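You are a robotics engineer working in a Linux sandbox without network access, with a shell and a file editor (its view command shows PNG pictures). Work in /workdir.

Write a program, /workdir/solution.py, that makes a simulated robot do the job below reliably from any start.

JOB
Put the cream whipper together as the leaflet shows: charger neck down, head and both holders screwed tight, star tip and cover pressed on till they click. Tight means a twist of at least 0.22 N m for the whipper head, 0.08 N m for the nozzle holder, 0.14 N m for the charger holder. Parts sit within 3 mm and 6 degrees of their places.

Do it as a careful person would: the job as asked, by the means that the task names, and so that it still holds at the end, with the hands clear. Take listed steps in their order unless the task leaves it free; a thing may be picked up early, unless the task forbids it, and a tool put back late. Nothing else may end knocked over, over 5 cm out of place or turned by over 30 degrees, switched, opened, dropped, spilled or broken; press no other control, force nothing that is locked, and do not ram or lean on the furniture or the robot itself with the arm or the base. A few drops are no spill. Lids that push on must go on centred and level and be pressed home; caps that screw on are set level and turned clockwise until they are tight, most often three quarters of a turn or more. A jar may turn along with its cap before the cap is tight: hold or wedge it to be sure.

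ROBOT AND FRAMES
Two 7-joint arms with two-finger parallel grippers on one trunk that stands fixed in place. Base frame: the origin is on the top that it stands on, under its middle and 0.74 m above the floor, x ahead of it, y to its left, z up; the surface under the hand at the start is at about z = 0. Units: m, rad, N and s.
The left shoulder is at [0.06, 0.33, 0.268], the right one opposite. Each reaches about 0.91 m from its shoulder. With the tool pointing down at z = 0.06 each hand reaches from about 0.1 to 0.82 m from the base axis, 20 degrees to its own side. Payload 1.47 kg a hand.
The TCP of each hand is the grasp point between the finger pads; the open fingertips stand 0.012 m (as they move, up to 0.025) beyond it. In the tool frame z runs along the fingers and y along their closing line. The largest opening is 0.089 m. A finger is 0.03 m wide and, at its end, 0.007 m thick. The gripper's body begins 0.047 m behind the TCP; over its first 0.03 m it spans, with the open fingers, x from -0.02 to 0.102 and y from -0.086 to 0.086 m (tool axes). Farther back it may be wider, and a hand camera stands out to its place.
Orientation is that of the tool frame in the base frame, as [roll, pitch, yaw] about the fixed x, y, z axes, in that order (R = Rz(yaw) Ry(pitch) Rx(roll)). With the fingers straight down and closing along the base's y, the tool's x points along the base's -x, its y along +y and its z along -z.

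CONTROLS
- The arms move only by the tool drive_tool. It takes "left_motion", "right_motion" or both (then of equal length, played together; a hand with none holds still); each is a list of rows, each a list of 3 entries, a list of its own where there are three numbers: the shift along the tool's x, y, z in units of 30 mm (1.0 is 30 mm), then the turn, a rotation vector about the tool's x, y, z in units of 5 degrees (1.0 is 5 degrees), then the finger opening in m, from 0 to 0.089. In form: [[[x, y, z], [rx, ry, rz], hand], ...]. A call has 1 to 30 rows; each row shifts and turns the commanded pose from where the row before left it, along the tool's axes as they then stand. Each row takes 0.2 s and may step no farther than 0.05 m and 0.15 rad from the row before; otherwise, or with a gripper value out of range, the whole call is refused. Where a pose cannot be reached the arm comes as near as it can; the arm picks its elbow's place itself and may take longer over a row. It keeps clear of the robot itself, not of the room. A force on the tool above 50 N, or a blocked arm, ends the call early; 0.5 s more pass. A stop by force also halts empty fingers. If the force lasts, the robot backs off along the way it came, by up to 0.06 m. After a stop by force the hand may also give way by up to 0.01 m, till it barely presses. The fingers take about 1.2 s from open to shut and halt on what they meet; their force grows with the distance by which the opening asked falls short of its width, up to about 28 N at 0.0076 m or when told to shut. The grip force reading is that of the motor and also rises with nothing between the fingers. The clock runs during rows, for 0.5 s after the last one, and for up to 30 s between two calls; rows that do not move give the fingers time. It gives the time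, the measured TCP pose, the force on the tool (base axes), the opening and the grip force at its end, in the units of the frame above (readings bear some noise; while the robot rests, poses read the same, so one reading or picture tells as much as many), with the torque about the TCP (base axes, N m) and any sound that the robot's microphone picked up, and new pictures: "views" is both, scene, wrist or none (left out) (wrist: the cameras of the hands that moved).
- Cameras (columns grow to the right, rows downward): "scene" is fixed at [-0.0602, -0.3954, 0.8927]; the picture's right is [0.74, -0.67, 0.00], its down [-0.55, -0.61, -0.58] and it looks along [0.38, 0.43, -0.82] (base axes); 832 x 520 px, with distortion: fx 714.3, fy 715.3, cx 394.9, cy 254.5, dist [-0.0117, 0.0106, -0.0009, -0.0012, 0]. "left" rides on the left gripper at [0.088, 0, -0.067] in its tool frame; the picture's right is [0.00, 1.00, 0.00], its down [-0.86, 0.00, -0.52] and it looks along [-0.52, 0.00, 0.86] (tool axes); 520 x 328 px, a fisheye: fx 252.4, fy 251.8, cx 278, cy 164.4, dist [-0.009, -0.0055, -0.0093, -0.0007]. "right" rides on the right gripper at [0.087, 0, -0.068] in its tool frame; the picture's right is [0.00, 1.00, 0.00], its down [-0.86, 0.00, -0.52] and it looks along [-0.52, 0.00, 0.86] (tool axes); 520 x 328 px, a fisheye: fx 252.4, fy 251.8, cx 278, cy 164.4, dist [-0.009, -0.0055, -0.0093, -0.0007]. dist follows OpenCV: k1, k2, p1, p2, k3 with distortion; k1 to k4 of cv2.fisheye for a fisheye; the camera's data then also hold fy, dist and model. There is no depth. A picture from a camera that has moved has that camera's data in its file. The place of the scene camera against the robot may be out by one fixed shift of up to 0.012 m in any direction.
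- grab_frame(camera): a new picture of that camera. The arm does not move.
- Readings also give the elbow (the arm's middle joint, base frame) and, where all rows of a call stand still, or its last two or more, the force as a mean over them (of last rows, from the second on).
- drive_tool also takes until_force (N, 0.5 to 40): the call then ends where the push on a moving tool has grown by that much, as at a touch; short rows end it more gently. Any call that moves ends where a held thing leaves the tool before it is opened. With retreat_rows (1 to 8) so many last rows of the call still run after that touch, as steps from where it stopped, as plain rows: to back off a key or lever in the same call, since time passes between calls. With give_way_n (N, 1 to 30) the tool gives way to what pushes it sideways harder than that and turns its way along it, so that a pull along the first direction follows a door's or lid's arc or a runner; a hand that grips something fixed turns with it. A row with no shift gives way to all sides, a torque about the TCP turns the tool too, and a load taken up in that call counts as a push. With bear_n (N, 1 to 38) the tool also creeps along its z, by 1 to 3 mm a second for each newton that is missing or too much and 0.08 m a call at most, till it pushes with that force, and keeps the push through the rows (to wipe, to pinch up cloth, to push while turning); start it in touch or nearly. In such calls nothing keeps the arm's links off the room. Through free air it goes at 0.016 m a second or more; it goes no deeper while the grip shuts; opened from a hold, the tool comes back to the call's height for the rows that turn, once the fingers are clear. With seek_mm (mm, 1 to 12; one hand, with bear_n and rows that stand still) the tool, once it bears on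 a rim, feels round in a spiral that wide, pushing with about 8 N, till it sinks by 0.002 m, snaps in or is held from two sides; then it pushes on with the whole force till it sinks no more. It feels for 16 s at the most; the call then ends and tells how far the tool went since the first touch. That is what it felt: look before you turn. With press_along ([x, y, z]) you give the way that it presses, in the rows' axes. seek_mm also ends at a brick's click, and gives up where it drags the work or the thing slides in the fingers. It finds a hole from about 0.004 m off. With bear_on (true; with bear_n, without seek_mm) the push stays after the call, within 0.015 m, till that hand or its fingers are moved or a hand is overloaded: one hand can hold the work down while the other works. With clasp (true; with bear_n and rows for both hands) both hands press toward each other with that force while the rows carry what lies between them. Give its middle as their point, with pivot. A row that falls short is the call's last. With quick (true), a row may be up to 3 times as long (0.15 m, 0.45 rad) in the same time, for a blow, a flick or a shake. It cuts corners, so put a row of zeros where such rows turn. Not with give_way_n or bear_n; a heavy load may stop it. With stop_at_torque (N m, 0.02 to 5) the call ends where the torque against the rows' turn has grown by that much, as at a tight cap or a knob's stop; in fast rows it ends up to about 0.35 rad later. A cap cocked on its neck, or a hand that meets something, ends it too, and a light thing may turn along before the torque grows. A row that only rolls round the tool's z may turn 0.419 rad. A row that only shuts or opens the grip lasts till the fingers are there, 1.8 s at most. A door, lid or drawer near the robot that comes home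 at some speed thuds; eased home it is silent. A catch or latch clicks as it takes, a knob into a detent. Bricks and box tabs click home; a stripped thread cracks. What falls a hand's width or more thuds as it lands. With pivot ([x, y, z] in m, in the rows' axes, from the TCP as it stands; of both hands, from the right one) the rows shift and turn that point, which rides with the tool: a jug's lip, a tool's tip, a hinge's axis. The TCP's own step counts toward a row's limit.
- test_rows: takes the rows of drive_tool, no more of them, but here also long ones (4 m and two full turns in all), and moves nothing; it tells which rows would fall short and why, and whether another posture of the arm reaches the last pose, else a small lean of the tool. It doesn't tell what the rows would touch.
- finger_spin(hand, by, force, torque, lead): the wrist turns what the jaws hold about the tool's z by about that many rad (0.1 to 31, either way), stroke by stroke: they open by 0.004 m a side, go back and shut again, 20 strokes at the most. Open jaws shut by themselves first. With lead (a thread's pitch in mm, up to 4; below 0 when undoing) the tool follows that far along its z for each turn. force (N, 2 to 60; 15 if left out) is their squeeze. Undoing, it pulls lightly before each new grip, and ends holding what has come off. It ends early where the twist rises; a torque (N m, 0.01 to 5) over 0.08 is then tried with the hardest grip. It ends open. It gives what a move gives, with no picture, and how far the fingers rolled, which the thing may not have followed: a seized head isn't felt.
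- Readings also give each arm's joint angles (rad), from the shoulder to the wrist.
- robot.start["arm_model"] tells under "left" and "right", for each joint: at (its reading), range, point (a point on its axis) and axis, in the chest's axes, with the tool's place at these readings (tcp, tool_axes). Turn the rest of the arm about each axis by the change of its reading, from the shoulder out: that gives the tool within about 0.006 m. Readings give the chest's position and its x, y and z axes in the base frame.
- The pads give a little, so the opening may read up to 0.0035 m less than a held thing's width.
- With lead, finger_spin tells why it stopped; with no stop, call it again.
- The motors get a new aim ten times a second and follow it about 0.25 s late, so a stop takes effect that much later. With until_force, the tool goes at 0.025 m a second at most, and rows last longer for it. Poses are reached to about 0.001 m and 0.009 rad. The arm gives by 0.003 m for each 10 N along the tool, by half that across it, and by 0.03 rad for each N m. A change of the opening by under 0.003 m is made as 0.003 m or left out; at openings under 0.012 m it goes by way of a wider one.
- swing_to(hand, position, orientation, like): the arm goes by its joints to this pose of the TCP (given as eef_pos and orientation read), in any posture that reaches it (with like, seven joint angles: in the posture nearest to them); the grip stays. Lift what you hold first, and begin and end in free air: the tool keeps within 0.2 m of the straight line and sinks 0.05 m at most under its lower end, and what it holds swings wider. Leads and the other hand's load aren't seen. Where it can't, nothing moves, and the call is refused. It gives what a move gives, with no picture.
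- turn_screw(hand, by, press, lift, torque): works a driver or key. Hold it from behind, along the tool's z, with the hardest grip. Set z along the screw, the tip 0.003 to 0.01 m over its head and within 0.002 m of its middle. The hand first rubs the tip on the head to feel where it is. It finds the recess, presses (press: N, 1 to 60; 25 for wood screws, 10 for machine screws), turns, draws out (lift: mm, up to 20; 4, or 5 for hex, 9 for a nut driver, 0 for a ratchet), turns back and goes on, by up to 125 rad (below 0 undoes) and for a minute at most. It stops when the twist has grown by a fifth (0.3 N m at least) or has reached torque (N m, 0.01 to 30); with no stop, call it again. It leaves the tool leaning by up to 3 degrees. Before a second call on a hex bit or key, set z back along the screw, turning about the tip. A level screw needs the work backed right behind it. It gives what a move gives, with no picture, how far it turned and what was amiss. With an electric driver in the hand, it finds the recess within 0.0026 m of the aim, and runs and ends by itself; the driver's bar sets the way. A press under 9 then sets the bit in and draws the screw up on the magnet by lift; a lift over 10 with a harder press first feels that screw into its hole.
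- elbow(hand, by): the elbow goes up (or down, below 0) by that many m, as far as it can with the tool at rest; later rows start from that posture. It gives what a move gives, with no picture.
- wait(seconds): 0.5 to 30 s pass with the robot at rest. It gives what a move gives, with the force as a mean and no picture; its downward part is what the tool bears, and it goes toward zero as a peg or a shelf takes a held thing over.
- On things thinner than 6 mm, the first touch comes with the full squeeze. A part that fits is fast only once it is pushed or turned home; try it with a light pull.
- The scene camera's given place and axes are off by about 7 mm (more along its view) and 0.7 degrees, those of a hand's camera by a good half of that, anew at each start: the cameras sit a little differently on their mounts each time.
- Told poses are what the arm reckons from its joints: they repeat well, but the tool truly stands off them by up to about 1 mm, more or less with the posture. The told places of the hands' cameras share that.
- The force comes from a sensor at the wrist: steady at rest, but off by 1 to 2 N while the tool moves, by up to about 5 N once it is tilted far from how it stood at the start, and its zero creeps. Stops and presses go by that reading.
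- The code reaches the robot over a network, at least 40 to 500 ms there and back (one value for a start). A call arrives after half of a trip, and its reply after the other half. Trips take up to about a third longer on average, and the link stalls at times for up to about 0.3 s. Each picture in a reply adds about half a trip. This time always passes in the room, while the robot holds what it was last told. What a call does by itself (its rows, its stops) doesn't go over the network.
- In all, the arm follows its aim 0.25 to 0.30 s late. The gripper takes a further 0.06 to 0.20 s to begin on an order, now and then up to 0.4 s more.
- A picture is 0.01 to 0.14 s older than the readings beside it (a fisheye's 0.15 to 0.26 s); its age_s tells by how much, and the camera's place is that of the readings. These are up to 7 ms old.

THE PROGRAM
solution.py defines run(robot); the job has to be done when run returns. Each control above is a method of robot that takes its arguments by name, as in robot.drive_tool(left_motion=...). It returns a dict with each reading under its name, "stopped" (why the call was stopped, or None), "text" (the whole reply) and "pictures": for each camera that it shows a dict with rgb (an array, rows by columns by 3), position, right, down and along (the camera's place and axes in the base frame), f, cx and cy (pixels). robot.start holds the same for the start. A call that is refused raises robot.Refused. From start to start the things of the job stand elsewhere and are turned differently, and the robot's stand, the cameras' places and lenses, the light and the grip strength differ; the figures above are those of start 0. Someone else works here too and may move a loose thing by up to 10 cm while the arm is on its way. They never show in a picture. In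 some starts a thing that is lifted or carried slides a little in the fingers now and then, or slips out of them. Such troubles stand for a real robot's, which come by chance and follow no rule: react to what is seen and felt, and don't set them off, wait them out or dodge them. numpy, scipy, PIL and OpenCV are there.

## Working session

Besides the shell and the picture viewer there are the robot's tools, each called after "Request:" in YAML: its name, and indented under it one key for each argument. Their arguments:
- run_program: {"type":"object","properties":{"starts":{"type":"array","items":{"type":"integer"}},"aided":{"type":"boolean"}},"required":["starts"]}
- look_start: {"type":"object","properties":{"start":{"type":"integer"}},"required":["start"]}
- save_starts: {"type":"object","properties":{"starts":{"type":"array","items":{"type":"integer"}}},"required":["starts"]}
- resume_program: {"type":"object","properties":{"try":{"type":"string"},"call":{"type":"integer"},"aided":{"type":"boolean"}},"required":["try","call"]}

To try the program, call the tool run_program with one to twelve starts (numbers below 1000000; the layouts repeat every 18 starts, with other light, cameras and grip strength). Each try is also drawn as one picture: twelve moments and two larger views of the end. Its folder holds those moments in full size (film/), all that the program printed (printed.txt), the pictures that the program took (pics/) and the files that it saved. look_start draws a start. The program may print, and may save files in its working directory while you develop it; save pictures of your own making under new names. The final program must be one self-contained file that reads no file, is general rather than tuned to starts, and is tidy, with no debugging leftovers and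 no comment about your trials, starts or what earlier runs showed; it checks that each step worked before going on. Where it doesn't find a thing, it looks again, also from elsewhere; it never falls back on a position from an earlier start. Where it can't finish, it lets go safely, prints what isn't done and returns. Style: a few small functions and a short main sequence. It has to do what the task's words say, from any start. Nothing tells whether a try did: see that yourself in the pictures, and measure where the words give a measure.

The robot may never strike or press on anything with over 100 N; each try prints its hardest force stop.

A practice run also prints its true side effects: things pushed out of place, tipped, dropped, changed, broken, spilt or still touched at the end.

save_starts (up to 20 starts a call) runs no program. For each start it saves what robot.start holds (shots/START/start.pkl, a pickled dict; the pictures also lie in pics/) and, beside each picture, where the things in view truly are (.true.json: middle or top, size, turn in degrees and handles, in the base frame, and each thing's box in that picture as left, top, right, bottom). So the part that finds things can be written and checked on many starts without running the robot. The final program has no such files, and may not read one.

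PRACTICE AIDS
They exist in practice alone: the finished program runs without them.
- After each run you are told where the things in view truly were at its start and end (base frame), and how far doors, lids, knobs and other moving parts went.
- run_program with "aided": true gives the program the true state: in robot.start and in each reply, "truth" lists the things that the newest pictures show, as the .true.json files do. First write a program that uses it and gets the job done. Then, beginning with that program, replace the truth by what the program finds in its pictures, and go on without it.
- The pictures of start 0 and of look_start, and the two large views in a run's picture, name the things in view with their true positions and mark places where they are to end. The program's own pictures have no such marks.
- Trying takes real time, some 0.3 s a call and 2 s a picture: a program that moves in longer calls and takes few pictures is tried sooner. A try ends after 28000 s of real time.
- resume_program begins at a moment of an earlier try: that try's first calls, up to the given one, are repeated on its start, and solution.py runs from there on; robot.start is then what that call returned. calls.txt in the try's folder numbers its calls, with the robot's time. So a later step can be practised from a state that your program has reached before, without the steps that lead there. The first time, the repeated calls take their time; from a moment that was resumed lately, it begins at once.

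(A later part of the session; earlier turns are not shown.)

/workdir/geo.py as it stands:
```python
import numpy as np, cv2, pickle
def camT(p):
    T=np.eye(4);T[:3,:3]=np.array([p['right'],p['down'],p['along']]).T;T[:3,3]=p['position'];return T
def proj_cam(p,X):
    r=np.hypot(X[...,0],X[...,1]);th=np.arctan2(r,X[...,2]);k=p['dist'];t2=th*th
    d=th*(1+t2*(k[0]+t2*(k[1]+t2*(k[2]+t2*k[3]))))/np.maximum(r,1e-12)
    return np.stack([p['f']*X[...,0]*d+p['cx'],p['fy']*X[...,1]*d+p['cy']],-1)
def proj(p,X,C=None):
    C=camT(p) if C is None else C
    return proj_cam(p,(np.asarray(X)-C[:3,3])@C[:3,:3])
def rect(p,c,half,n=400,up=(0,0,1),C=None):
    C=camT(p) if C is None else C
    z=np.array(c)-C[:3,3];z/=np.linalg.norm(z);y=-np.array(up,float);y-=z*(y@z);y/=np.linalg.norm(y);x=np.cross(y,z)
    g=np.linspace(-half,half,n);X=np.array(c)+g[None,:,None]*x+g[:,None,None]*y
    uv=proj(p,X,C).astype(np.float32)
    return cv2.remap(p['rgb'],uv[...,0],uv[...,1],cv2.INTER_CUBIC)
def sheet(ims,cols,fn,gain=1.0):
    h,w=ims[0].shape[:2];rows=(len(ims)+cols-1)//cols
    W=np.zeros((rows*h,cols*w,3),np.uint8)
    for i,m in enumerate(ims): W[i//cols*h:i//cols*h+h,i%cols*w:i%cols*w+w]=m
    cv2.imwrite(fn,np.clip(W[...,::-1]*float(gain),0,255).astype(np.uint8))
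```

```bash
cd /workdir && wc -l src/*.py && cat solution.py && cat devrun.py && cat build.sh && cat lg.sh
```

```text
  227 src/a_geometry.py
   74 src/b_shapes.py
  190 src/c_vision.py
  193 src/cc_search.py
  245 src/d_arms.py
  163 src/e_tracking.py
  235 src/f_handling.py
  398 src/g_steps.py
 1725 total
import sys; sys.path.insert(0,'/workdir')
import devrun
def run(robot): devrun.run(robot)
# development wrapper around whip.py: log, overlays, checkpoints
import os
for k in('OMP_NUM_THREADS','OPENBLAS_NUM_THREADS','MKL_NUM_THREADS'): os.environ[k]='1'
import resource,sys,time,pickle,traceback,warnings
sys.path.insert(0,'/workdir')
import numpy as np,cv2
cv2.setNumThreads(1)
import whip as W
from whip import *
from dev import overlay,TN
import geo
np.set_printoptions(precision=1,suppress=True,linewidth=200)
NT={v.name:k for k,v in TN.items()}
S=dict(n=0,cell=None,pic=0,truth={},verbose=False,t=0)
def P(*a): print(*a,flush=True)
def caller(skip=('call','drive','line','grip','swing','go','rise','park','descend')):
    return next((f.name for f in traceback.extract_stack()[::-1] if 'whip.py' in f.filename and f.name not in skip and f.name[0]!='<'),'?')
class Rec:
    def __init__(s,robot): s.r=robot;s.start=robot.start;s.Refused=robot.Refused;s.full=open('calls_full.txt','w',buffering=1)
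    def __getattr__(s,name):
        f=getattr(s.r,name)
        def call(**k):
            S['n']+=1
            if time.time()-S['w0']>S.get('cap',1e9): P('CAP');raise SystemExit
            try: r=f(**k)
            except s.Refused as e: P(f"  #{S['n']} {name} REFUSED {e}");raise
            S['t']=r.get('time',S['t'])
            for t in (r.get('truth') or []): S['truth'][t['name']]=t
            if name=='grab_frame': return r
            h=k.get('hand') or ('left' if 'left_motion' in k else 'right')
            opt={a:(np.round(b,2).tolist() if np.ndim(b) else b) for a,b in k.items() if 'motion' not in a and a not in('hand','like','position','orientation')}
            known=('time','left_','right_','chest','joint','left joints allow','right joints allow','truth','head pan')
            extra=' / '.join(l for l in r['text'].split('\n') if l.strip() and not l.startswith(known))
            line=f"  #{S['n']} {r['time']:.0f}s w{time.time()-S['w0']:.0f} {caller()} {name[:5]} {h[0]} {opt or ''} p{np.array(r[h+'_eef_pos'])*1e3} F{np.round(r[h+'_ft_force'],1)} Mz{r[h+'_ft_torque'][2]:.3f} o{r[h+'_opening']*1e3:.1f} g{r[h+'_gripper_force']:.0f} j7 {r[h+'_joint angles'][6]:.2f} {extra[:300]}"
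            s.full.write(line+'\n')
            if extra and not('torque' in extra and caller()=='wind_on') and not(caller()=='dab' and 'force on the tool' in extra): P(line)
            return r
        return call
def err(part):
    t=S['truth'].get(NT.get('bottle' if part.name=='whipper' else part.name))
    if not t: return ''
    c=place(part.pose,(PARTS['bottle'] if part.name=='whipper' else part).middle[None])[0]
    return f" err{(c-t['centre'])*1e3} tilt{np.degrees(np.arccos(part.axis[2].clip(-1,1))):.0f}/{t['tilt']}"
def sheet(tag,views,things,half=0.05,others=()):
    S['pic']+=1
    try:
        c=things[0].centre;ims=[overlay(v,things,c,half,300,others) for v in views[:4]]
        geo.sheet(ims,len(ims),f"o{S['n']:04d}_{tag.replace(' ','_')}.jpg")
    except Exception as e: P('sheet failed',e)
def wrap(name,after=None,before=None,owner=W):
    o=getattr(owner,name)
    def f(*a,**k):
        if before: before(*a,**k)
        t=time.process_time();r=o(*a,**k)
        if after: after(r,time.process_time()-t,*a,**k)
        return r
    setattr(owner,name,f)
def a_note(r,dt,cell,name,score,part,least=SEEN):
    if part is None: return P(f'   note {name} none')
    if caller(('note',))=='review' and name!=S.get('reviewing') and score>least and 'err' in err(part) and norm(place(part.pose,part.middle[None])[0]-S['truth'][NT[name]]['centre'])<0.003: return
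    P(f"   note {name} {score:.2f}{'' if score>least else ' REJ'} at{part.centre*1e3}{err(part)}")
wrap('note',a_note)
def a_review(r,dt,cell,views,name):
    P(f"  #{S['n']} review {name} cpu{dt:.0f}")
    if name in cell.parts: sheet('rev_'+name,views,[cell.parts[name]],max(0.04,cell.parts[name].size*1.2),cell.things)
wrap('review',a_review,lambda cell,views,name:S.update(reviewing=name))
wrap('survey',lambda r,dt,*a,**k:P(f"  #{S['n']} survey cpu{dt:.0f}"))
ofit=W.fit
def fit_(views,loose,*a,**k):
    who=sys._getframe(1).f_code.co_name
    if who not in('sight','find_in_hand','inspect'): return ofit(views,loose,*a,**k)
    b=[t.pose for t in loose];r=ofit(views,loose,*a,**k);th=list(loose)
    if who=='inspect' and len(th)==1: return r
    if who=='sight' and r[0]>0.35 and norm(th[0].pose[:3,3]-b[0][:3,3])<0.002: return r
    txt=' | '.join(f"{t.name} {m:.2f} d{(t.pose[:3,3]-p[:3,3])*1e3}{err(t)}" for t,m,p in zip(th,r,b))
    if len(th)==2: rel=inv(th[1].pose)@th[0].pose;txt+=f" rel{rel[:3,3]*1e3} tilt{np.degrees(np.arccos(th[0].axis[2].clip(-1,1))):.1f}"
    P(f"  #{S['n']} {who} {txt}")
    sheet(who+'_'+th[0].name,views,th,max(0.04,th[0].size*1.2),S['cell'].furniture)
    return r
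W.fit=fit_
def b_find(arm,views):
    S['before']=arm.carried[0].pose
    try: pickle.dump(dict(views=[(v.lens,v.camera,v.hand.pose,round(arm.cell.arms[k if arm.side=='left' else 1-k].reading('opening')*1e3)) for k,v in enumerate(views)],offset=views[1].offset,grasped=arm.grasped,pose=arm.pose,load=(arm.load.name,arm.load.pose),seats=arm.cell.seats,whipper=arm.cell.whipper.pose,truth=S['truth']),open(f"lu{S['n']:04d}.pkl",'wb'))
    except Exception as e: P('dump failed',e)
def a_find(r,dt,arm,views):
    d=inv(S['before'])@r.pose;a=np.degrees(np.arccos(d[2,2].clip(-1,1)))
    if a>2 or norm(d[:3,3])>0.003: P(f"   in hand moved {d[:3,3]*1e3} {a:.0f}deg")
wrap('find_in_hand',a_find,b_find)
def a_plan(r,dt,cell,part,holds,goals):
    if not r: return P(f'   plan {part.name} none cpu{dt:.0f}')
    h=inv(part.pose)@r[1]@frame(fingertip(r[2]*MM)*Z)
    P(f'   plan {part.name} {r[0].side} lean{np.degrees(np.arccos(-h[2,2].clip(-1,1))):.0f} z{h[2,3]*1e3:.0f} w{r[2]:.0f}+{r[3]-r[2]:.0f} cpu{dt:.0f}')
wrap('plan_grasp',a_plan)
wrap('pick',lambda r,dt,part,*a:P(f"  #{S['n']} picked {part.name} o{r.reading('opening')*1e3:.1f}"))
wrap('lower',lambda r,dt,arm,step:P(f"  #{S['n']} lower {r} z{(arm.carried[0].pose[2,3]-arm.cell.whipper.pose[2,3])*1e3:.1f} F{arm.reading('ft_force')}"))
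wrap('push',lambda r,dt,arm,most,e:P(f"  #{S['n']} push<{most} clicked {arm.cell.clicked} z{arm.pose[2,3]*1e3:.1f}"))
wrap('wind_on',lambda r,dt,arm,*a:P(f"  #{S['n']} t{S['t']:.0f} stroke {r} z{arm.pose[2,3]*1e3:.1f} o{arm.reading('opening')*1e3:.1f} roll {arm.roll(arm.posture):.2f} free{np.degrees(arm.cell.free_thread):.0f} Mz{arm.reading('ft_torque')[2]-a[1]:.3f}"))
for n in('put_down','unpeg','shift_aside','take_stock','press_home','screw_tight'): wrap(n,None,lambda *a,n=n:P(f"  #{S['n']} > {n}"))
wrap('route',lambda r,dt,a,g,e:(dt>4 or not len(r)) and P(f'   route{e} {a.side} cpu{dt:.0f} n{len(r)} {caller(("route","go"))}'),owner=W.Arm)
def tinit(e,*a):
    P(f"  #{S['n']} TROUBLE {a[0][:150]} <"+'>'.join(f'{f.name}' for f in traceback.extract_stack()[:-1] if 'whip.py' in f.filename)[-80:]+'>');Exception.__init__(e,*a)
W.Trouble.__init__=tinit
def checkpoint(cell,name):
    rb=cell.robot;cell.robot=None;st=cell.state;cell.state={k:v for k,v in st.items() if k!='pictures'}
    pickle.dump((cell,S['n'],S['truth']),open(f"ck_{name.replace(' ','_')}.pkl",'wb'));cell.robot=rb;cell.state=st
def b_fit(cell,step):
    checkpoint(cell,step.name);P(f"=== {step.name} #{S['n']} t{S['t']:.0f} wall{time.time()-S['w0']:.0f}")
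    if step.name==S.get('until'): raise SystemExit
wrap('fit_part',None,b_fit)
def run(robot,resume=None,until=None,cap=6500):
    S['cap']=cap
    sys.stdout=open('log.txt','w',buffering=1);sys.stderr=sys.stdout;S['w0']=time.time();S['until']=until;rb=Rec(robot);init=W.Cell.__init__
    def cinit(c,r):
        if resume:
            old,S['n'],S['truth']=pickle.load(open(resume,'rb'));c.__dict__.update(old.__dict__);c.robot=r;c.state=robot.start
            for a in c.arms: a.cell=c;a.__dict__.setdefault('barred',[])
        else: init(c,r)
        S['cell']=c
    W.Cell.__init__=cinit
    if resume:
        W.get_bearings=lambda c:None;name=resume.split('ck_')[1][:-4].replace('_',' ');W.STEPS[:]=W.STEPS[[s.name for s in W.STEPS].index(name):]
    try: W.run(rb)
    except SystemExit: pass
    except Exception: traceback.print_exc(file=sys.stdout)
    P(f"END #{S['n']} t{S['t']:.0f} wall{time.time()-S['w0']:.0f} cpu{time.process_time():.0f} rss{resource.getrusage(resource.RUSAGE_SELF).ru_maxrss//1024}")
def restore(robot,ck,n=0):
    sys.stdout=open('log.txt','w',buffering=1);sys.stderr=sys.stdout;S['w0']=time.time()
    c,S['n'],S['truth']=pickle.load(open(ck,'rb'));c.robot=Rec(robot);c.state=robot.start;S['cell']=c;S['n']=n or S['n']
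    for a in c.arms: a.opening=a.reading('opening')
    return c
def tr(name):
    t=S['truth'][NT.get(name,name)];return np.array(t['centre']),t['tilt'],t['size']
#!/bin/bash
cat /workdir/src/*.py > /workdir/whip.py
#!/bin/bash
# lg.sh RUN START [width] [pattern to start from]
grep -v 'head pan, tilt: [^/]*$' /workdir/runs/$1_start$2/log.txt | sed -n "/${4:-.}/,\$p" | sed 's/stopped in row \([0-9]*\) ([a-z ]*): \(.\{0,24\}\)[^/]*/STOP\1 \2/; s/\[ */[/g; s/  */ /g' | cut -c1-${3:-170}
```

```bash
cd /workdir && cat src/a_geometry.py src/d_arms.py
```

```text
import collections
import contextlib
import copy
import functools
import itertools

import cv2
import numpy as np
from scipy import ndimage
from scipy.sparse import csgraph
from scipy.spatial.transform import Rotation

MM = 0.001
X, Y, Z = np.eye(3)
inv, norm, rad = np.linalg.inv, np.linalg.norm, np.radians
RNG = np.random.default_rng(0)


class Trouble(Exception):
    """A step did not go as planned."""


# ---------------------------------------------------------------- geometry

def turn(vector):
    return Rotation.from_rotvec(vector).as_matrix()


def frame(origin=(0, 0, 0), axes=np.eye(3)):
    pose = np.tile(np.eye(4), np.broadcast_shapes(np.shape(origin)[:-1], np.shape(axes)[:-2]) + (1, 1))
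    pose[..., :3, :3], pose[..., :3, 3] = axes, origin
    return pose


def unit(vector):
    return vector / np.maximum(norm(vector, axis=-1, keepdims=True), 1e-12)


def axes_from(z, x):
    """Axes with the given z, and with x as near to the given x as can be."""
    z = unit(np.asarray(z, float))
    y = unit(np.cross(z, x))
    return np.array([np.cross(y, z), y, z]).T


def angles_of(pose):
    """Roll, pitch and yaw."""
    yaw = np.arctan2(pose[1, 0], pose[0, 0])
    rest = turn(-yaw * Z) @ pose[:3, :3]
    return [np.arctan2(-rest[1, 2], rest[1, 1]), np.arctan2(-rest[2, 0], rest[0, 0]), yaw]


def heading(angle):
    return np.stack([np.cos(angle), np.sin(angle), 0 * angle], -1)


def place(pose, points):
    return (pose[..., :3, :3] @ points.swapaxes(-1, -2) + pose[..., :3, 3:]).swapaxes(-1, -2)


def shifted(pose, by):
    return frame(pose[..., :3, 3] + by, pose[..., :3, :3])


def twisted(pose, twist, about=None):
    """The pose shifted by twist[:3] and turned by twist[3:] about a point."""
    about = pose[:3, 3] if about is None else about
    return frame(about + twist[:3], turn(twist[3:])) @ frame(-about) @ pose


def grid(*ranges):
    return np.stack(np.meshgrid(*ranges, indexing="ij"), -1)


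def spread(a, b, step):
    """Evenly spaced points between a and b."""
    count = max(1, round(norm(b - a) / step))
    return a + (b - a) * (np.arange(count)[:, None] + 0.5) / count


class Lathe:
    """A turned solid. Its outline is (radius, height) in mm, counterclockwise."""
    CELL, MARGIN = 0.2 * MM, 4 * MM

    def __init__(self, *outline):
        self.outline = np.array(outline, float) * MM
        self.sides = [(a, b) for a, b in zip(self.outline, np.roll(self.outline, -1, 0)) if a[0] + b[0] > 0]
        self.radius, self.height = self.outline.max(0)
        self.low = np.array([0, self.outline[:, 1].min() - self.MARGIN])
        cells = grid(*[np.arange(a, b + self.MARGIN, self.CELL) for a, b in zip(self.low, self.outline.max(0))])
        gap, inside = np.inf, False
        for a, b in self.sides:
            along = np.clip((cells - a) @ (b - a) / ((b - a) @ (b - a)), 0, 1)[..., None]
            gap = np.minimum(gap, norm(cells - a - along * (b - a), axis=-1))
            if a[1] != b[1]:
                wall = np.interp(cells[..., 1], *np.array(sorted([a[::-1].tolist(), b[::-1].tolist()])).T)
                inside ^= ((a[1] > cells[..., 1]) != (b[1] > cells[..., 1])) & (cells[..., 0] < wall)
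        self.field = np.where(inside, -gap, gap)
        self.surface = np.vstack([self.ring(r, z, 4 * MM) for a, b in self.sides for r, z in spread(a, b, 4 * MM)])

    @staticmethod
    def ring(radius, height, step):
        count = int(np.clip(2 * np.pi * radius / step, 8, 48))
        return heading(np.arange(count) * 2 * np.pi / count) * radius + height * Z

    def gap(self, points):
        cell = (np.stack([np.hypot(points[..., 0], points[..., 1]), points[..., 2]], -1) - self.low) / self.CELL
        near = np.clip(cell, 0, np.array(self.field.shape) - 1)
        index = (near + 0.5).astype(int)
        return self.field[index[..., 0], index[..., 1]] + norm(cell - near, axis=-1) * self.CELL

    def contour(self, eye, step=2 * MM):
        """Points and tangents of the rims and the outline as seen from eye."""
        normals = [unit(np.array([b[1] - a[1], a[0] - b[0]])) for a, b in self.sides]
        reach, bearing = np.hypot(*eye[:2]), np.arctan2(eye[1], eye[0])
        points, tangents = [], []
        for k, ((a, b), normal) in enumerate(zip(self.sides, normals)):
            level = normal @ (a - [0, eye[2]])
            if abs(level) < abs(normal[0]) * reach and normal @ [1, 0] > 0:
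                for out in heading(bearing + np.array([1, -1]) * np.arccos(level / (normal[0] * reach))):
                    line = spread(a, b, step) @ [out, Z]
                    points.append(line)
                    tangents.append(np.tile(unit((b - a) @ [out, Z]), (len(line), 1)))
            before = normals[k - 1]
            if a[0] > 0 and before[0] * normal[1] > before[1] * normal[0]:
                rim = self.ring(*a, step)
                sight = np.c_[rim[:, :2] @ eye[:2] / a[0] - a[0], np.full(len(rim), eye[2] - a[1])]
                faces = (sight @ before > 0).astype(int) + (sight @ normal > 0)
                rim = rim[(faces == 1) | (faces == 2) & (before @ normal < 0.5)]
                points.append(rim)
                tangents.append(unit(np.cross(Z, rim)))
        return np.vstack(points), np.vstack(tangents)


class Box:
    """A block between two corners, in mm."""

    def __init__(self, low, high):
        self.low, self.high = np.array(low) * MM, np.array(high) * MM

    @property
    def surface(self):
        step = max(self.high - self.low) / 9
        cells = grid(*[np.linspace(a, b, 2 + int((b - a) / step)) for a, b in zip(self.low, self.high)]).reshape(-1, 3)
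        return cells[self.gap(cells) > -1e-6]

    def gap(self, points):
        out = np.maximum(self.low - points, points - self.high)
        return norm(np.maximum(out, 0), axis=-1) + np.minimum(out.max(-1), 0)

    def contour(self, eye, step=8 * MM):
        """Points and tangents of those edges of the top face that stand against the background."""
        corners = np.array([self.low, self.high])[[[0, 0, 1], [1, 0, 1], [1, 1, 1], [0, 1, 1]], range(3)]
        points, tangents = [np.zeros((0, 3))], [np.zeros((0, 3))]
        for a, b in zip(corners, np.roll(corners, -1, 0)):
            if np.cross(b - a, Z) @ (eye - a) < 0 < eye[2] - a[2]:
                points.append(spread(a, b, step))
                tangents.append(np.tile(unit(b - a), (len(points[-1]), 1)))
        return np.vstack(points), np.vstack(tangents)


class Slab(Box):
    """A block whose whole outline shows."""

    def contour(self, eye, step=2 * MM):
        ends, facing = np.array([self.low, self.high]), np.array([eye < self.low, eye > self.high])
        edges = [[ends[np.roll([end, j, i], k), range(3)] for end in (0, 1)]
                 for k, i, j in itertools.product(range(3), (0, 1), (0, 1)) if facing[i, k - 1] != facing[j, k - 2]]
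        lines = [spread(a, b, step)[1:-1] for a, b in edges]
        return np.vstack(lines), np.vstack([np.tile(unit(b - a), (len(line), 1)) for (a, b), line in zip(edges, lines)])


class Balls:
    """A chain of spheres."""

    def __init__(self, centres, radius):
        self.centres, self.radius = centres, radius
        self.surface = np.vstack([centres + radius * side for side in (X, Y, Z, -X, -Y, -Z)])

    def gap(self, points):
        return norm(points[..., None, :] - self.centres, axis=-1).min(-1) - self.radius


class Thing:
    """Solids, each with its own frame, that move as one."""

    def __init__(self, name, solids, pose=np.eye(4)):
        self.name, self.solids, self.pose = name, solids, pose
        self.surface = np.vstack([place(at, solid.surface) for solid, at in solids])
        self.corners = [place(at, grid(*zip(solid.surface.min(0) - 2 * MM, solid.surface.max(0) + 2 * MM)).reshape(-1, 3))
                        for solid, at in solids]
        self.middle = (self.surface.min(0) + self.surface.max(0)) / 2
        self.size = norm(self.surface - self.middle, axis=1).max() + 3 * MM

    def at(self, pose):
        other = copy.copy(self)
        other.pose = pose
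        return other

    @property
    def centre(self):
        return self.pose[:3, :3] @ self.middle + self.pose[:3, 3]

    @property
    def axis(self):
        return self.pose[:3, 2]

    def gap(self, points, within=0.03):
        """How far the points lie from the thing; far ones count as `within`."""
        flat = points.reshape(-1, 3).T
        gaps = np.full(flat.shape[1], float(within))
        for (solid, at), corners in zip(self.solids, self.corners):
            box, near = place(self.pose, corners), np.ones(len(gaps), bool)
            for values, low, high in zip(flat, box.min(0) - within, box.max(0) + within):
                near &= (low < values) & (values < high)
            if near.any():
                gaps[near] = np.minimum(gaps[near], solid.gap(place(inv(self.pose @ at), flat.T[near])))
        return gaps.reshape(points.shape[:-1])

    def contour(self, eye):
        points, tangents = [], []
        for solid, at in self.solids:
            pose = self.pose @ at
            p, t = solid.contour((eye - pose[:3, 3]) @ pose[:3, :3])
            points.append(place(pose, p))
            tangents.append(t @ pose[:3, :3].T)
        return np.vstack(points), np.vstack(tangents)


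# ---------------------------------------------------------------- the arms

OPEN = 0.089
DOWN = np.diag([-1.0, 1, -1])
REST = np.array([0.6, -0.2, 0, 2, 0, 1.4, 0])
STIFFNESS = np.array([0.7, 1, 1, 0.3, 1, 0.3, 0])
STRIDE = 1 / np.array([0.8, 0.6, 0.8, 0.6, 0.8, 0.8, 2])
LINK_RADIUS = 0.06
CRUISE = 0.095
WRIST = 2.6


def clearance(points, things, within=0.03):
    """For each set of points, how near it comes to the things."""
    return np.min([thing.gap(points, within).min(-1) for thing in things], 0)


class Arm:
    """One arm with its gripper and camera.

    `load` is what it holds, placed in the tool's frame, and `grasped` is the pose in that frame at which it was taken.
    `barred` lists the postures that the robot would not take.
    """

    def __init__(self, cell, side):
        start = cell.robot.start
        model, chest = start["arm_model"][side], np.array(start["chest position"])
        self.cell, self.side, self.opening, self.load, self.grasped, self.barred = cell, side, OPEN, None, HERE, []
        self.zero, self.limits = np.array(model["at"]), np.array(model["range"]).T
        self.points, self.axes = model["point"] + chest, unit(np.array(model["axis"]))
        self.tcp = frame(model["tcp"] + chest, Rotation.from_matrix(np.array(model["tool_axes"]).T).as_matrix())
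        self.camera, self.outward = Camera(start["pictures"][side], self.pose), np.sign(self.points[0, 1])

    def reading(self, name):
        return np.array(self.cell.state[f"{self.side}_{name}"])

    @property
    def pose(self):
        return frame(self.reading("eef_pos"), Rotation.from_euler("xyz", self.reading("orientation")).as_matrix())

    @property
    def posture(self):
        return self.reading("joint angles")

    @property
    def hand(self):
        return gripper(round(self.reading("opening") / MM)).at(self.pose)

    def roll(self, posture):
        """How far the wrist is turned clockwise, as seen from the arm."""
        return -self.outward * posture[..., 6]

    def body(self, posture):
        forearm = self.links(posture[None])[0]
        return Thing("arm", [(Balls(np.vstack([spread(self.points[0], forearm[0], 0.04), forearm]), LINK_RADIUS), HERE)])

    def chain(self, postures):
        """The tool's poses, and the joints' places and axes."""
        poses, points, axes = np.tile(HERE, (len(postures), 1, 1)), [], []
        for angles, point, axis in zip((postures - self.zero).T, self.points, self.axes):
            points.append(place(poses, point[None])[:, 0])
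            axes.append(poses[:, :3, :3] @ axis)
            poses = poses @ frame(point) @ frame(axes=turn(angles[:, None] * axis)) @ frame(-point)
        return poses @ self.tcp, np.stack(points, 1), np.stack(axes, 1)

    def links(self, postures):
        """Centres of spheres that fill the forearm and the wrist."""
        tools, joints, _ = self.chain(postures)
        forearm = joints[:, 3, None] + (joints[:, 4] - joints[:, 3])[:, None] * np.linspace(0, 1, 9)[:, None]
        return np.concatenate([forearm, place(tools, np.outer([-0.24, -0.2], Z))], 1)

    def solve(self, goals, postures, ease=25):
        """Postures that reach the goals, found from the given ones and eased toward rest, and whether they do."""
        for step in range(ease + 12):
            tools, points, axes = self.chain(postures)
            error = np.c_[goals[..., :3, 3] - tools[:, :3, 3],
                          0.3 * Rotation.from_matrix(goals[..., :3, :3] @ tools[:, :3, :3].swapaxes(1, 2)).as_rotvec()]
            rates = np.concatenate([np.cross(axes, tools[:, None, :3, 3] - points), 0.3 * axes], 2)
            pull = (REST - postures) * STIFFNESS * 0.2 * (step < ease)
            left = error - np.einsum("nj,njk->nk", pull, rates)
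            move = pull + (rates @ np.linalg.solve(rates.swapaxes(1, 2) @ rates + 1e-4 * np.eye(6), left[..., None]))[..., 0]
            move /= np.maximum(1, np.abs(move).max(1, keepdims=True) / 0.4)
            postures = np.clip(postures + move, self.limits[0] + 0.12, self.limits[1] - 0.12)
        return postures, norm(error, axis=1) < 0.3 * MM

    def allowed(self, postures):
        return np.all([norm((postures - barred)[:, :6], axis=1) > 0.3 for barred in self.barred], 0)

    def reach(self, goals, things):
        """For each goal the easiest posture that keeps the links clear, and its strain; infinite if there is none."""
        seeds = REST + [[0, 0, 0, 0, 0, 0, -2], [0] * 7, [0, 0, 0, 0, 0, 0, 2], [0, 0, 0.5, 0, 1, 0, 0], [0, 0, -0.5, 0, -1, 0, 0]]
        postures, reached = self.solve(np.repeat(goals, len(seeds), 0), np.tile(seeds, (len(goals), 1)))
        reached &= (clearance(self.links(postures), things, 0.1) > LINK_RADIUS + 0.01) & self.allowed(postures)
        near_limit = np.maximum(0.45 - np.minimum(postures - self.limits[0], self.limits[1] - postures), 0).sum(1)
        strain = np.where(reached, norm((postures - REST) * STIFFNESS, axis=1) + 3 * near_limit, np.inf)
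        best = strain.reshape(-1, len(seeds)).argmin(1) + len(seeds) * np.arange(len(goals))
        return postures[best], strain[best]

    @property
    def other(self):
        return next(arm for arm in self.cell.arms if arm is not self)

    @property
    def carried(self):
        return [self.load.at(self.pose @ self.load.pose)] if self.load else []

    @property
    def holding(self):
        return self.reading("opening") > self.opening + 2 * MM

    def obstacles(self):
        return [*self.cell.room, *self.cell.things, self.other.hand, self.other.body(self.other.posture), *self.other.carried]

    def outline(self):
        """Points on the hand and its load, in the tool's frame."""
        hand = gripper(round(self.reading("opening") / MM)).surface[::3]
        return np.vstack([hand, place(self.load.pose, self.load.surface[::3])]) if self.load else hand

    def call(self, control, **arguments):
        try:
            self.cell.state = getattr(self.cell.robot, control)(**arguments)
        except self.cell.robot.Refused as refusal:
            self.barred += [arguments["like"]] if "like" in arguments else []
            raise Trouble(f"the {self.side} arm refused: {refusal}")
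        self.cell.clicked |= any(line.startswith("heard") and "snap" in line for line in self.cell.state["text"].splitlines())
        return self.cell.state["stopped"]

    def drive(self, rows, **options):
        """Play rows of (shift, turn) in the tool's axes; returns why they were stopped, if they were."""
        rows = [[list(shift / 0.03), list(rotation / rad(5)), float(self.opening)] for shift, rotation in rows]
        return self.call("drive_tool", **{f"{self.side}_motion": rows}, **options)

    def line(self, goal, step=0.03, **options):
        """Move the tool straight to the goal; returns why it was stopped, if it was."""
        way = inv(self.pose) @ goal
        rotation = Rotation.from_matrix(way[:3, :3]).as_rotvec()
        count = int(max(min(norm(way[:3, 3]) / step, 29), norm(rotation) / 0.12)) + 1
        return self.drive([(way[:3, 3] @ turn(rotation * k / count) / count, rotation / count) for k in range(count)], **options)

    def grip(self, opening):
        opening = min(max(opening, 0), OPEN)
        if opening != self.opening:
            self.opening = opening
            self.drive([(0 * Z, 0 * Z)] * 2)

    def route(self, goal, effort):
        """Postures that lead to the goal posture through free air; none if there is no way."""
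        ends, outline, things = np.array([self.posture, goal]), self.outline(), self.obstacles()

        def room(postures):
            """For each posture: the hand's height, its distance from things, and that of the links."""
            points = place(self.chain(postures)[0], outline)
            return np.c_[points[..., 2].min(1), clearance(points, things), clearance(self.links(postures), things, 0.1)]

        least = np.minimum(room(ends).min(0) * [0.85, 0.7, 0.9], [CRUISE - 0.012, 0.02, LINK_RADIUS])
        free = functools.cache(lambda a, b: (room(spread(stops[a], stops[b], 0.04)) > least).all())
        eased = [shifted(tool, up * Z - back * tool[:3, 2]) for up in (0, 0.04, 0.12) for back in (0, 0.05, 0.12)
                 for tool in self.chain(ends)[0]]
        hubs = [[swivel, -0.3, 0, 2.1, 0, 1.2, end[6]] for swivel in (-0.8, -0.2, 0.4, 1) for end in ends]
        stops, more = ends, np.vstack([self.solve(np.array(eased[2:]), np.tile(ends, (8, 1)), 0)[0], hubs])
        for _ in range(effort):
            stops = np.vstack([stops, more[(room(more) > least).all(1) & self.allowed(more)]])
            lengths = norm(stops[:, None] - stops, axis=2) + 0.1
            while (onward := csgraph.dijkstra(lengths, indices=1, return_predecessors=True)[1])[0] >= 0:
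                way = [0]
                while way[-1] != 1 and free(way[-1], onward[way[-1]]):
                    way.append(onward[way[-1]])
                if way[-1] == 1:
                    return stops[way]
                lengths[way[-1], onward[way[-1]]] = lengths[onward[way[-1]], way[-1]] = np.inf
            more = np.clip(RNG.normal(RNG.choice(stops, 30), 0.35), self.limits[0] + 0.15, self.limits[1] - 0.15)
        return []

    def swing(self, postures):
        """Travel through the postures, in stages so short that the arm keeps to the checked way."""
        for a, b in itertools.pairwise(postures):
            count = int(np.abs((b - a) * STRIDE).max()) + 1
            for stage in a + (b - a) * np.arange(1, count + 1)[:, None] / count:
                tool = self.chain(stage[None])[0][0]
                if self.call("swing_to", hand=self.side, position=list(tool[:3, 3]), like=list(stage),
                             orientation=angles_of(tool)):
                    raise Trouble(self.cell.state["stopped"])

    def go(self, goals, costs=0, within=0.015):
        """Travel to the cheapest of the goals that is clear and in easy reach, and return its number."""
        costs, options = np.zeros(len(goals)) + costs, []
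        order = np.argsort(costs)[:np.isfinite(costs).sum()]
        for batch in np.array_split(order, len(order) // 60 + 1):
            if len(options) > 5 and options[5][0] < costs[batch[0]] + 0.5:
                break
            batch = batch[clearance(place(goals[batch], self.outline()), self.obstacles()) > within]
            postures, strain = self.reach(goals[batch], self.obstacles())
            totals = costs[batch] + 0.3 * strain + 0.1 * strain ** 2 + 0.05 * norm(postures - self.posture, axis=1)
            found, options = sorted([*options, *zip(totals, batch, postures)]), []
            for option in found:
                if np.isfinite(option[0]) and all(norm((option[2] - other[2]) * STRIDE) > 0.8 for other in options):
                    options.append(option)
        for effort in (1, 4):
            for _, number, posture in options[:6]:
                if len(way := self.route(posture, effort)):
                    self.swing(way)
                    return number
        raise Trouble(f"the {self.side} arm finds no free way")

    def raised(self, tool):
        """The tool pose moved up till the hand and its load are above all that lies about."""
        points = place(tool, self.outline())
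        lifts = (max(CRUISE - points[:, 2].min(), 0) + np.arange(0, 0.13, 0.01))[:, None] * Z
        return shifted(tool, lifts[clearance(points + lifts[:, None], [TABLE, *self.cell.parts.values()], 0.015).argmax()])

    def rise(self):
        """Lift the hand clear of what lies about, unless the other hand is above it."""
        for _ in range(3):
            goal = self.raised(self.pose)
            way = place(self.pose, self.outline()) + spread(0 * Z, (goal - self.pose)[:3, 3], 0.01)[:, None]
            if norm(goal - self.pose) < 5 * MM or clearance(way, [self.other.hand]).min() < 4 * MM or not self.line(goal):
                return

    def park(self, first=True):
        """Go out of the way; after the other arm, if that one bars the way."""
        goal = frame((0.22, self.outward * 0.52, 0.35), turn(self.outward * rad(90) * Z) @ DOWN)
        if norm(goal - self.pose) > 0.05:
            self.rise()
            try:
                self.go(goal[None])
            except Trouble:
                if not first:
                    raise
                self.other.park(first=False)
                self.park(first=False)

    def look(self, offset=0):
        self.call("wait", seconds=0.5)
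        picture = self.cell.robot.grab_frame(camera=self.side)["pictures"][self.side]
        return View(picture, self.camera, self.hand, self.other.hand, offset)

    def viewpoints(self, target, *options):
        """Tool poses that show the target, for all choices of (bearing, angle of height, distance, roll, aim)."""
        choices = grid(*options).reshape(-1, 5)
        bearing, height, distance, roll, aim = choices.T[..., None]
        axes = turn(bearing * Z) @ turn(-height * Y) @ np.array([-Y, Z, -X]).T @ turn(roll * Z) @ turn(-aim * X)
        back = heading(bearing[:, 0]) * np.cos(height) + Z * np.sin(height)
        return frame(target + distance * back, axes) @ inv(self.camera.mount), choices
```

```bash
cd /workdir && cat src/b_shapes.py src/e_tracking.py
```

```text
# ---------------------------------------------------------------- the things of the job, in mm

HERE = np.eye(4)


def mm(x=0, y=0, z=0, axes=np.eye(3)):
    return frame(np.array([x, y, z]) * MM, axes)


def rod(a, b, radius):
    a, b = np.array(a, float), np.array(b, float)
    length = norm(b - a)
    return Lathe((0, 0), (radius, 0), (radius, length), (0, length)), mm(*a, axes_from(b - a, X))


def pipe(inner, outer, low, high):
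    return Lathe((inner, low), (outer, low), (outer, high), (inner, high))


def turned(name, *outline):
    return Thing(name, [(Lathe(*outline), HERE)])


NOZZLE_PORT, CHARGER_PORT = -17.6, 14.3
BOTTLE = turned("bottle", (0, 0), (29.3, 0), (29.3, 10), (26, 10), (26, 93.5), (21.2, 106), (21.2, 118), (18.2, 118),
                (18.2, 4), (0, 4))
SLEEVE = turned("sleeve", (27.3, 0), (29.5, 0), (29.5, 45), (27.3, 45))
TUBE = turned("measuring tube", (12.3, 0), (15, 0), (17, 4), (17, 35.4), (21.2, 35.4), (21.2, 37.4), (14.6, 37.4),
              (14.6, 49.4), (12.3, 49.4))
GASKET = turned("gasket", (16.3, 0), (21.4, 0), (21.4, 5), (16.3, 5))
HEAD = Thing("head", [(Lathe((23, 0), (28.7, 0), (28.7, 32.3), (0, 32.3), (0, 29), (23, 29)), HERE),
                      (Lathe((6.1, 32), (10.2, 32), (10.2, 47.4), (8, 47.4), (8, 55.4), (6.1, 55.4)), mm(NOZZLE_PORT)),
                      (pipe(10.1, 11.9, 32, 57.4), mm(CHARGER_PORT)),
                      rod((0, 21, 36.4), (0, 34.7, 35.3), 3), rod((0, 34.7, 35.3), (0, 46.3, 8.1), 3)])
PISTON = turned("piston", (0, 0), (4.5, 0), (4.5, 7.4), (4.2, 7.4), (4.2, 9.2), (4.5, 9.2), (4.5, 26.4), (4.2, 26.4), (4.2, 28.2),
                (4.8, 28.2), (4.8, 38), (0, 38))
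NOZZLE_HOLDER = turned("nozzle holder", (9.5, 0), (11.2, 0), (11.2, 30), (5.6, 30), (5.6, 38), (0, 38), (0, 26), (9.5, 26))
CHARGER = turned("charger", (0, 0), (3.6, 0), (3.6, 8), (8.8, 17.7), (8.8, 58.8), (7.7, 61.6), (4.1, 64.6), (0, 65))
CHARGER_HOLDER = turned("charger holder", (13.4, 0), (14.9, 0), (14.9, 66.2), (11.4, 70), (0, 70), (0, 66), (13.4, 64))
TIP = turned("star tip", (7, 0), (9.6, 0), (9.6, 12), (7.4, 12), (7, 23.7), (3.8, 36), (2.8, 36), (5.5, 23.7), (5.5, 12), (7, 12))
COVER = turned("cover", (9.2, 0), (10.2, 0), (10.2, 29), (0, 29), (0, 27.5), (9.2, 27.5))
SQUAT = ("sleeve", "measuring tube", "gasket", "head")
PARTS = {part.name: part for part in (BOTTLE, SLEEVE, TUBE, GASKET, HEAD, PISTON, NOZZLE_HOLDER, CHARGER, CHARGER_HOLDER, TIP, COVER)}

BOARD = (Box((-135, -100, 0), (135, 100, 9)), HERE)
LEFT_BOARD = Thing("left board", [BOARD, (Lathe((0, 9), (18.3, 9), (18.3, 19), (15, 19), (15, 23.5), (0, 23.5)), mm(55, 50))])
RIGHT_BOARD = Thing("right board", [BOARD, (pipe(10.3, 15.8, 9, 37.5), mm(0, 55)), (pipe(6.8, 11.2, 9, 24.5), mm(-78, 55))])
LEAFLET = Thing("leaflet", [(Box((0, -210, -4), (300, 210, 0)), mm(0, 0, 5.5, turn(-rad(60) * Y)))])
WALL = Thing("wall and shelf", [(Box((205, -900, 0), (400, 900, 900)), HERE), (Box((60, 0, 550), (220, 700, 900)), HERE),
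                                (Box((-80, 0, 660), (220, 700, 900)), HERE)])
TABLE = Thing("table", [(Box((-900, -900, -100), (900, 900, 0)), HERE)])
UNSEEN = Thing("what may stand there", [(Box((100, -700, 0), (700, 700, 150)), HERE), (Box((530, -700, 0), (700, 700, 280)), HERE)])
TRUNK = Thing("trunk", [(Box((-100, -50, 0), (56, 50, 115)), HERE), (Box((-25, -25, 0), (25, 25, 900)), HERE),
                        *[(Balls(spread(0 * Z, 0.3 * Z, 0.02), 0.065), mm(60, side * 330, -10)) for side in (1, -1)]])


def fingertip(opening):
    """How far the fingertips stand beyond the TCP, in m."""
    return np.sqrt(0.055 ** 2 - (opening / 2 - 0.009) ** 2) - 0.030


@functools.cache
def gripper(opening):
    half, tip = opening / 2, fingertip(opening * MM) / MM
    finger = [(Slab((-15, half, tip - 40), (15, half + 7, tip)), HERE),
              (Box((-12, half + 7, tip - 40), (12, half + 13, tip - 10)), HERE),
              (Box((-8, -9, 0), (8, 6, 47)), mm(0, half + 9, tip - 41, axes_from([0, 1, -1.05], X))),
              (Box((-13, -7, 0), (13, 7, 55)), mm(0, half + 8, tip - 41, axes_from([0, 12 - half, -tip - 30], X)))]
    body = [Box((-28, -53, -100), (28, 53, -45)), Box((-36, -50, -150), (36, 50, -100)),
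            Box((-58, -18, -120), (-28, 18, -78)), Box((70, -14, -100), (108, 14, -68)), Box((36, -6, -125), (70, 6, -85))]
    mirror = frame(axes=turn(np.pi * Z))
    return Thing("hand", finger + [(box, mirror @ at) for box, at in finger] + [(box, HERE) for box in body])


# ---------------------------------------------------------------- keeping track of things

SEEN = 0.3
PATIENCE = 3600
# Where a hand looks from in a survey: x, outward y and height of the tool in m, and its yaw and tilt in degrees.
SURVEY = [(0.36, 0.06, 0.26, 0, 0), (0.36, 0.24, 0.26, 10, -20), (0.34, 0.2, 0.24, 80, 0), (0.36, 0.36, 0.26, 100, -25),
          (0.33, 0.26, 0.26, 160, 0), (0.36, 0.06, 0.26, 190, -15), (0.24, 0.14, 0.26, 270, 10), (0.34, 0.32, 0.26, 290, 0)]


class Cell:
    """The robot and what is known of the things about it. `seats` holds the parts that are on the whipper, in its frame."""

    def __init__(self, robot):
        self.robot, self.state, self.clicked, self.free_thread = robot, robot.start, False, 0
        self.room, self.furniture = [TABLE, TRUNK, WALL.at(frame(0.43 * X)), UNSEEN], []
        self.parts, self.seats = {}, {}
        self.arms = [Arm(self, side) for side in ("left", "right")]

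    @property
    def things(self):
        return [*self.furniture, *self.parts.values()]

    @property
    def whipper(self):
        return self.parts["bottle"]

    def attempts(self, count):
        """Numbers for so many attempts at something; just two once the job has gone on for very long."""
        return itertools.takewhile(lambda number: number < 2 or self.state["time"] < PATIENCE, range(count))

    def piece(self, name):
        return PARTS[name].at(self.whipper.pose @ self.seats[name])

    def model(self, name):
        if name != "bottle" or not self.seats:
            return PARTS[name]
        return Thing("whipper", BOTTLE.solids + [(solid, seat @ at) for piece, seat in self.seats.items()
                                                 for solid, at in PARTS[piece].solids])

    def mount(self, name, seat):
        """Count the part as a piece of the whipper, or no longer so if there is no seat."""
        self.parts.pop(name, None)
        self.seats = {piece: pose for piece, pose in {**self.seats, name: seat}.items() if pose is not None}
        self.parts["bottle"] = self.model("bottle").at(self.whipper.pose)

    def face(self, pose):
        """Give the whipper the heading of that pose of its head."""
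        self.whipper.pose = frame(self.whipper.pose[:3, 3], axes_from(Z, pose[:3, 0]))

    def scene(self, name):
        return Scene(self.furniture, [part for other, part in self.parts.items() if other != name])

    def nearest_arm(self, point):
        return min(self.arms, key=lambda arm: norm(arm.points[0] - point) + 9 * bool(arm.load))

    def park(self):
        for arm in sorted(self.arms, key=lambda arm: -arm.pose[2, 3]):
            arm.park()


def survey(cell, again=False):
    """Look over the whole table and find what is missing; from other places when it is done again."""
    views = []
    for arm in cell.arms:
        if not arm.load:
            arm.other.park()
            arm.rise()
            arm.grip(OPEN)
            for x, y, z, yaw, tilt in SURVEY + again * RNG.uniform(-1, 1, (len(SURVEY), 5)) * [0.03, 0.05, 0.02, 30, 8]:
                axes = turn(arm.outward * rad(yaw) * Z) @ turn(-rad(tilt) * Y) @ DOWN
                with contextlib.suppress(Trouble):
                    arm.go(frame([(x, arm.outward * y, z + up) for up in (0, 0.05, 0.1)], axes), np.arange(3))
                    views.append(arm.look())
    if not cell.furniture:
        cell.furniture = find_furniture(views)
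        front = cell.furniture[2].pose
        cell.room = [TABLE, TRUNK, WALL.at(frame(front[:3, 3] * [1, 1, 0], axes_from(Z, front[:3, 0])))]
    known = {*cell.parts, *cell.seats, *[arm.load.name for arm in cell.arms if arm.load]}
    for name in [name for name in COLOURS if name in PARTS and name not in known]:
        note(cell, name, *search(views, cell.model(name), cell.scene(name)), SEEN - 0.05)


def note(cell, name, score, part, least=SEEN):
    if score > least:
        cell.parts[name] = settled(part, cell.scene(name)) if name == "bottle" else part


def apart(angles, other):
    return np.abs((angles - other + np.pi) % (2 * np.pi) - np.pi)


def bearing(vector):
    return np.arctan2(vector[..., 1], vector[..., 0])


def look_round(cell, part):
    """Close pictures of a part from three sides; a lying one is seen from both its ends."""
    target = part.centre + 0.04 * Z * (part.name == "whipper")
    arm, height = cell.nearest_arm(target), rad(58 if target[2] < 0.08 else 34)
    arm.other.park()
    arm.rise()
    arm.grip(OPEN)
    goals, choices = arm.viewpoints(target, rad(np.arange(0, 360, 20)), height + rad([0, 12, -12]), [0.19, 0.23], [0], [0, 0.3])
    costs = 2 * np.abs(choices[:, 1] - height) + 8 * choices[:, 2] + 0.5 * choices[:, 4]
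    costs += 20 * np.maximum(CRUISE + 0.015 - goals[:, 2, 3], 0) + 0.8 * np.abs(np.cross(heading(choices[:, 0]), part.axis)[:, 2])
    views = []
    for _ in range(3):
        chosen = arm.go(goals, costs)
        costs = costs + np.maximum(rad(100) - apart(choices[:, 0], choices[chosen, 0]), 0)
        views.append(arm.look())
    return views


def review(cell, views, name):
    """Fit a part and its neighbours to close pictures of it. What has moved is sought; the part is lost if it is not found."""
    target = cell.parts.pop(name)
    note(cell, name, *best_fit(views, [target], cell.scene(name)))
    if name not in cell.parts:
        note(cell, name, *search(views, target, cell.scene(name)))
    for other, part in list(cell.parts.items()):
        if other != name and norm((part.centre - target.centre)[:2]) < 0.15 and len(nearest_views(views, part)) > 1:
            result = refined(views, part, cell.scene(other))
            if result[0] > SEEN - 0.08:
                note(cell, other, *result, SEEN + 0.1)
            else:
                note(cell, other, *search(views, part, cell.scene(other)), SEEN + 0.1)


def locate(cell, name):
    """Make sure where a part is, looking for it all over the table if need be. Returns close pictures of it."""
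    for _ in cell.attempts(4):
        if name not in cell.parts:
            survey(cell, again=True)
        if part := cell.parts.get(name):
            review(cell, views := look_round(cell, part), name)
            if name in cell.parts and norm(cell.parts[name].centre - part.centre) < 0.025:
                return views
    raise Trouble(f"the {name} is not to be found")


def watch(arm, target):
    """Bring the other hand's camera to where it sees the target and the load from another side than this hand's does."""
    own = bearing((arm.pose @ arm.camera.mount)[:3, 3] - target)
    goals, choices = arm.other.viewpoints(target, own + rad(np.r_[-150:-44:15, 45:151:15]), rad([12, 24, 36]), [0.15, 0.18, 0.22],
                                          rad([0, 90, -90, 180]), [-0.3, 0, 0.15])
    eyes = (goals @ arm.other.camera.mount)[:, :3, 3]
    ray = target + (eyes - target)[:, None] * np.linspace(0.12, 0.9, 25)[:, None]
    blocked = np.maximum(6 * MM - clearance(ray, [arm.hand, *arm.cell.things]), 0)
    load = place(arm.carried[0].pose, arm.load.surface[::len(arm.load.surface) // 20])[:, None]
    covered = clearance(load + (eyes[:, None, None] - load) * np.linspace(0.02, 0.3, 10)[:, None], [arm.hand], MM) < 0
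    costs = 0.6 * np.abs(apart(choices[:, 0], own) - rad(100)) + np.abs(choices[:, 1] - rad(20)) + 10 * choices[:, 2]
    costs += 0.5 * np.abs(choices[:, 4]) + 0.3 * apart(choices[:, 0], bearing(arm.other.points[0] - target))
    arm.other.grip(OPEN)
    arm.other.go(goals, costs + 200 * blocked + covered.mean(1), 0.022)


def sight(cell, views, thing, others=()):
    """Set a thing's place right, just before a hand goes for it."""
    others = [other for other in (*cell.things, *others) if other is not thing]
    if fit(views, {thing: NUDGE}, others, reaches=(8, 4, 2))[0] < SEEN - 0.08:
        raise Trouble(f"the {thing.name} is not where it was")
```

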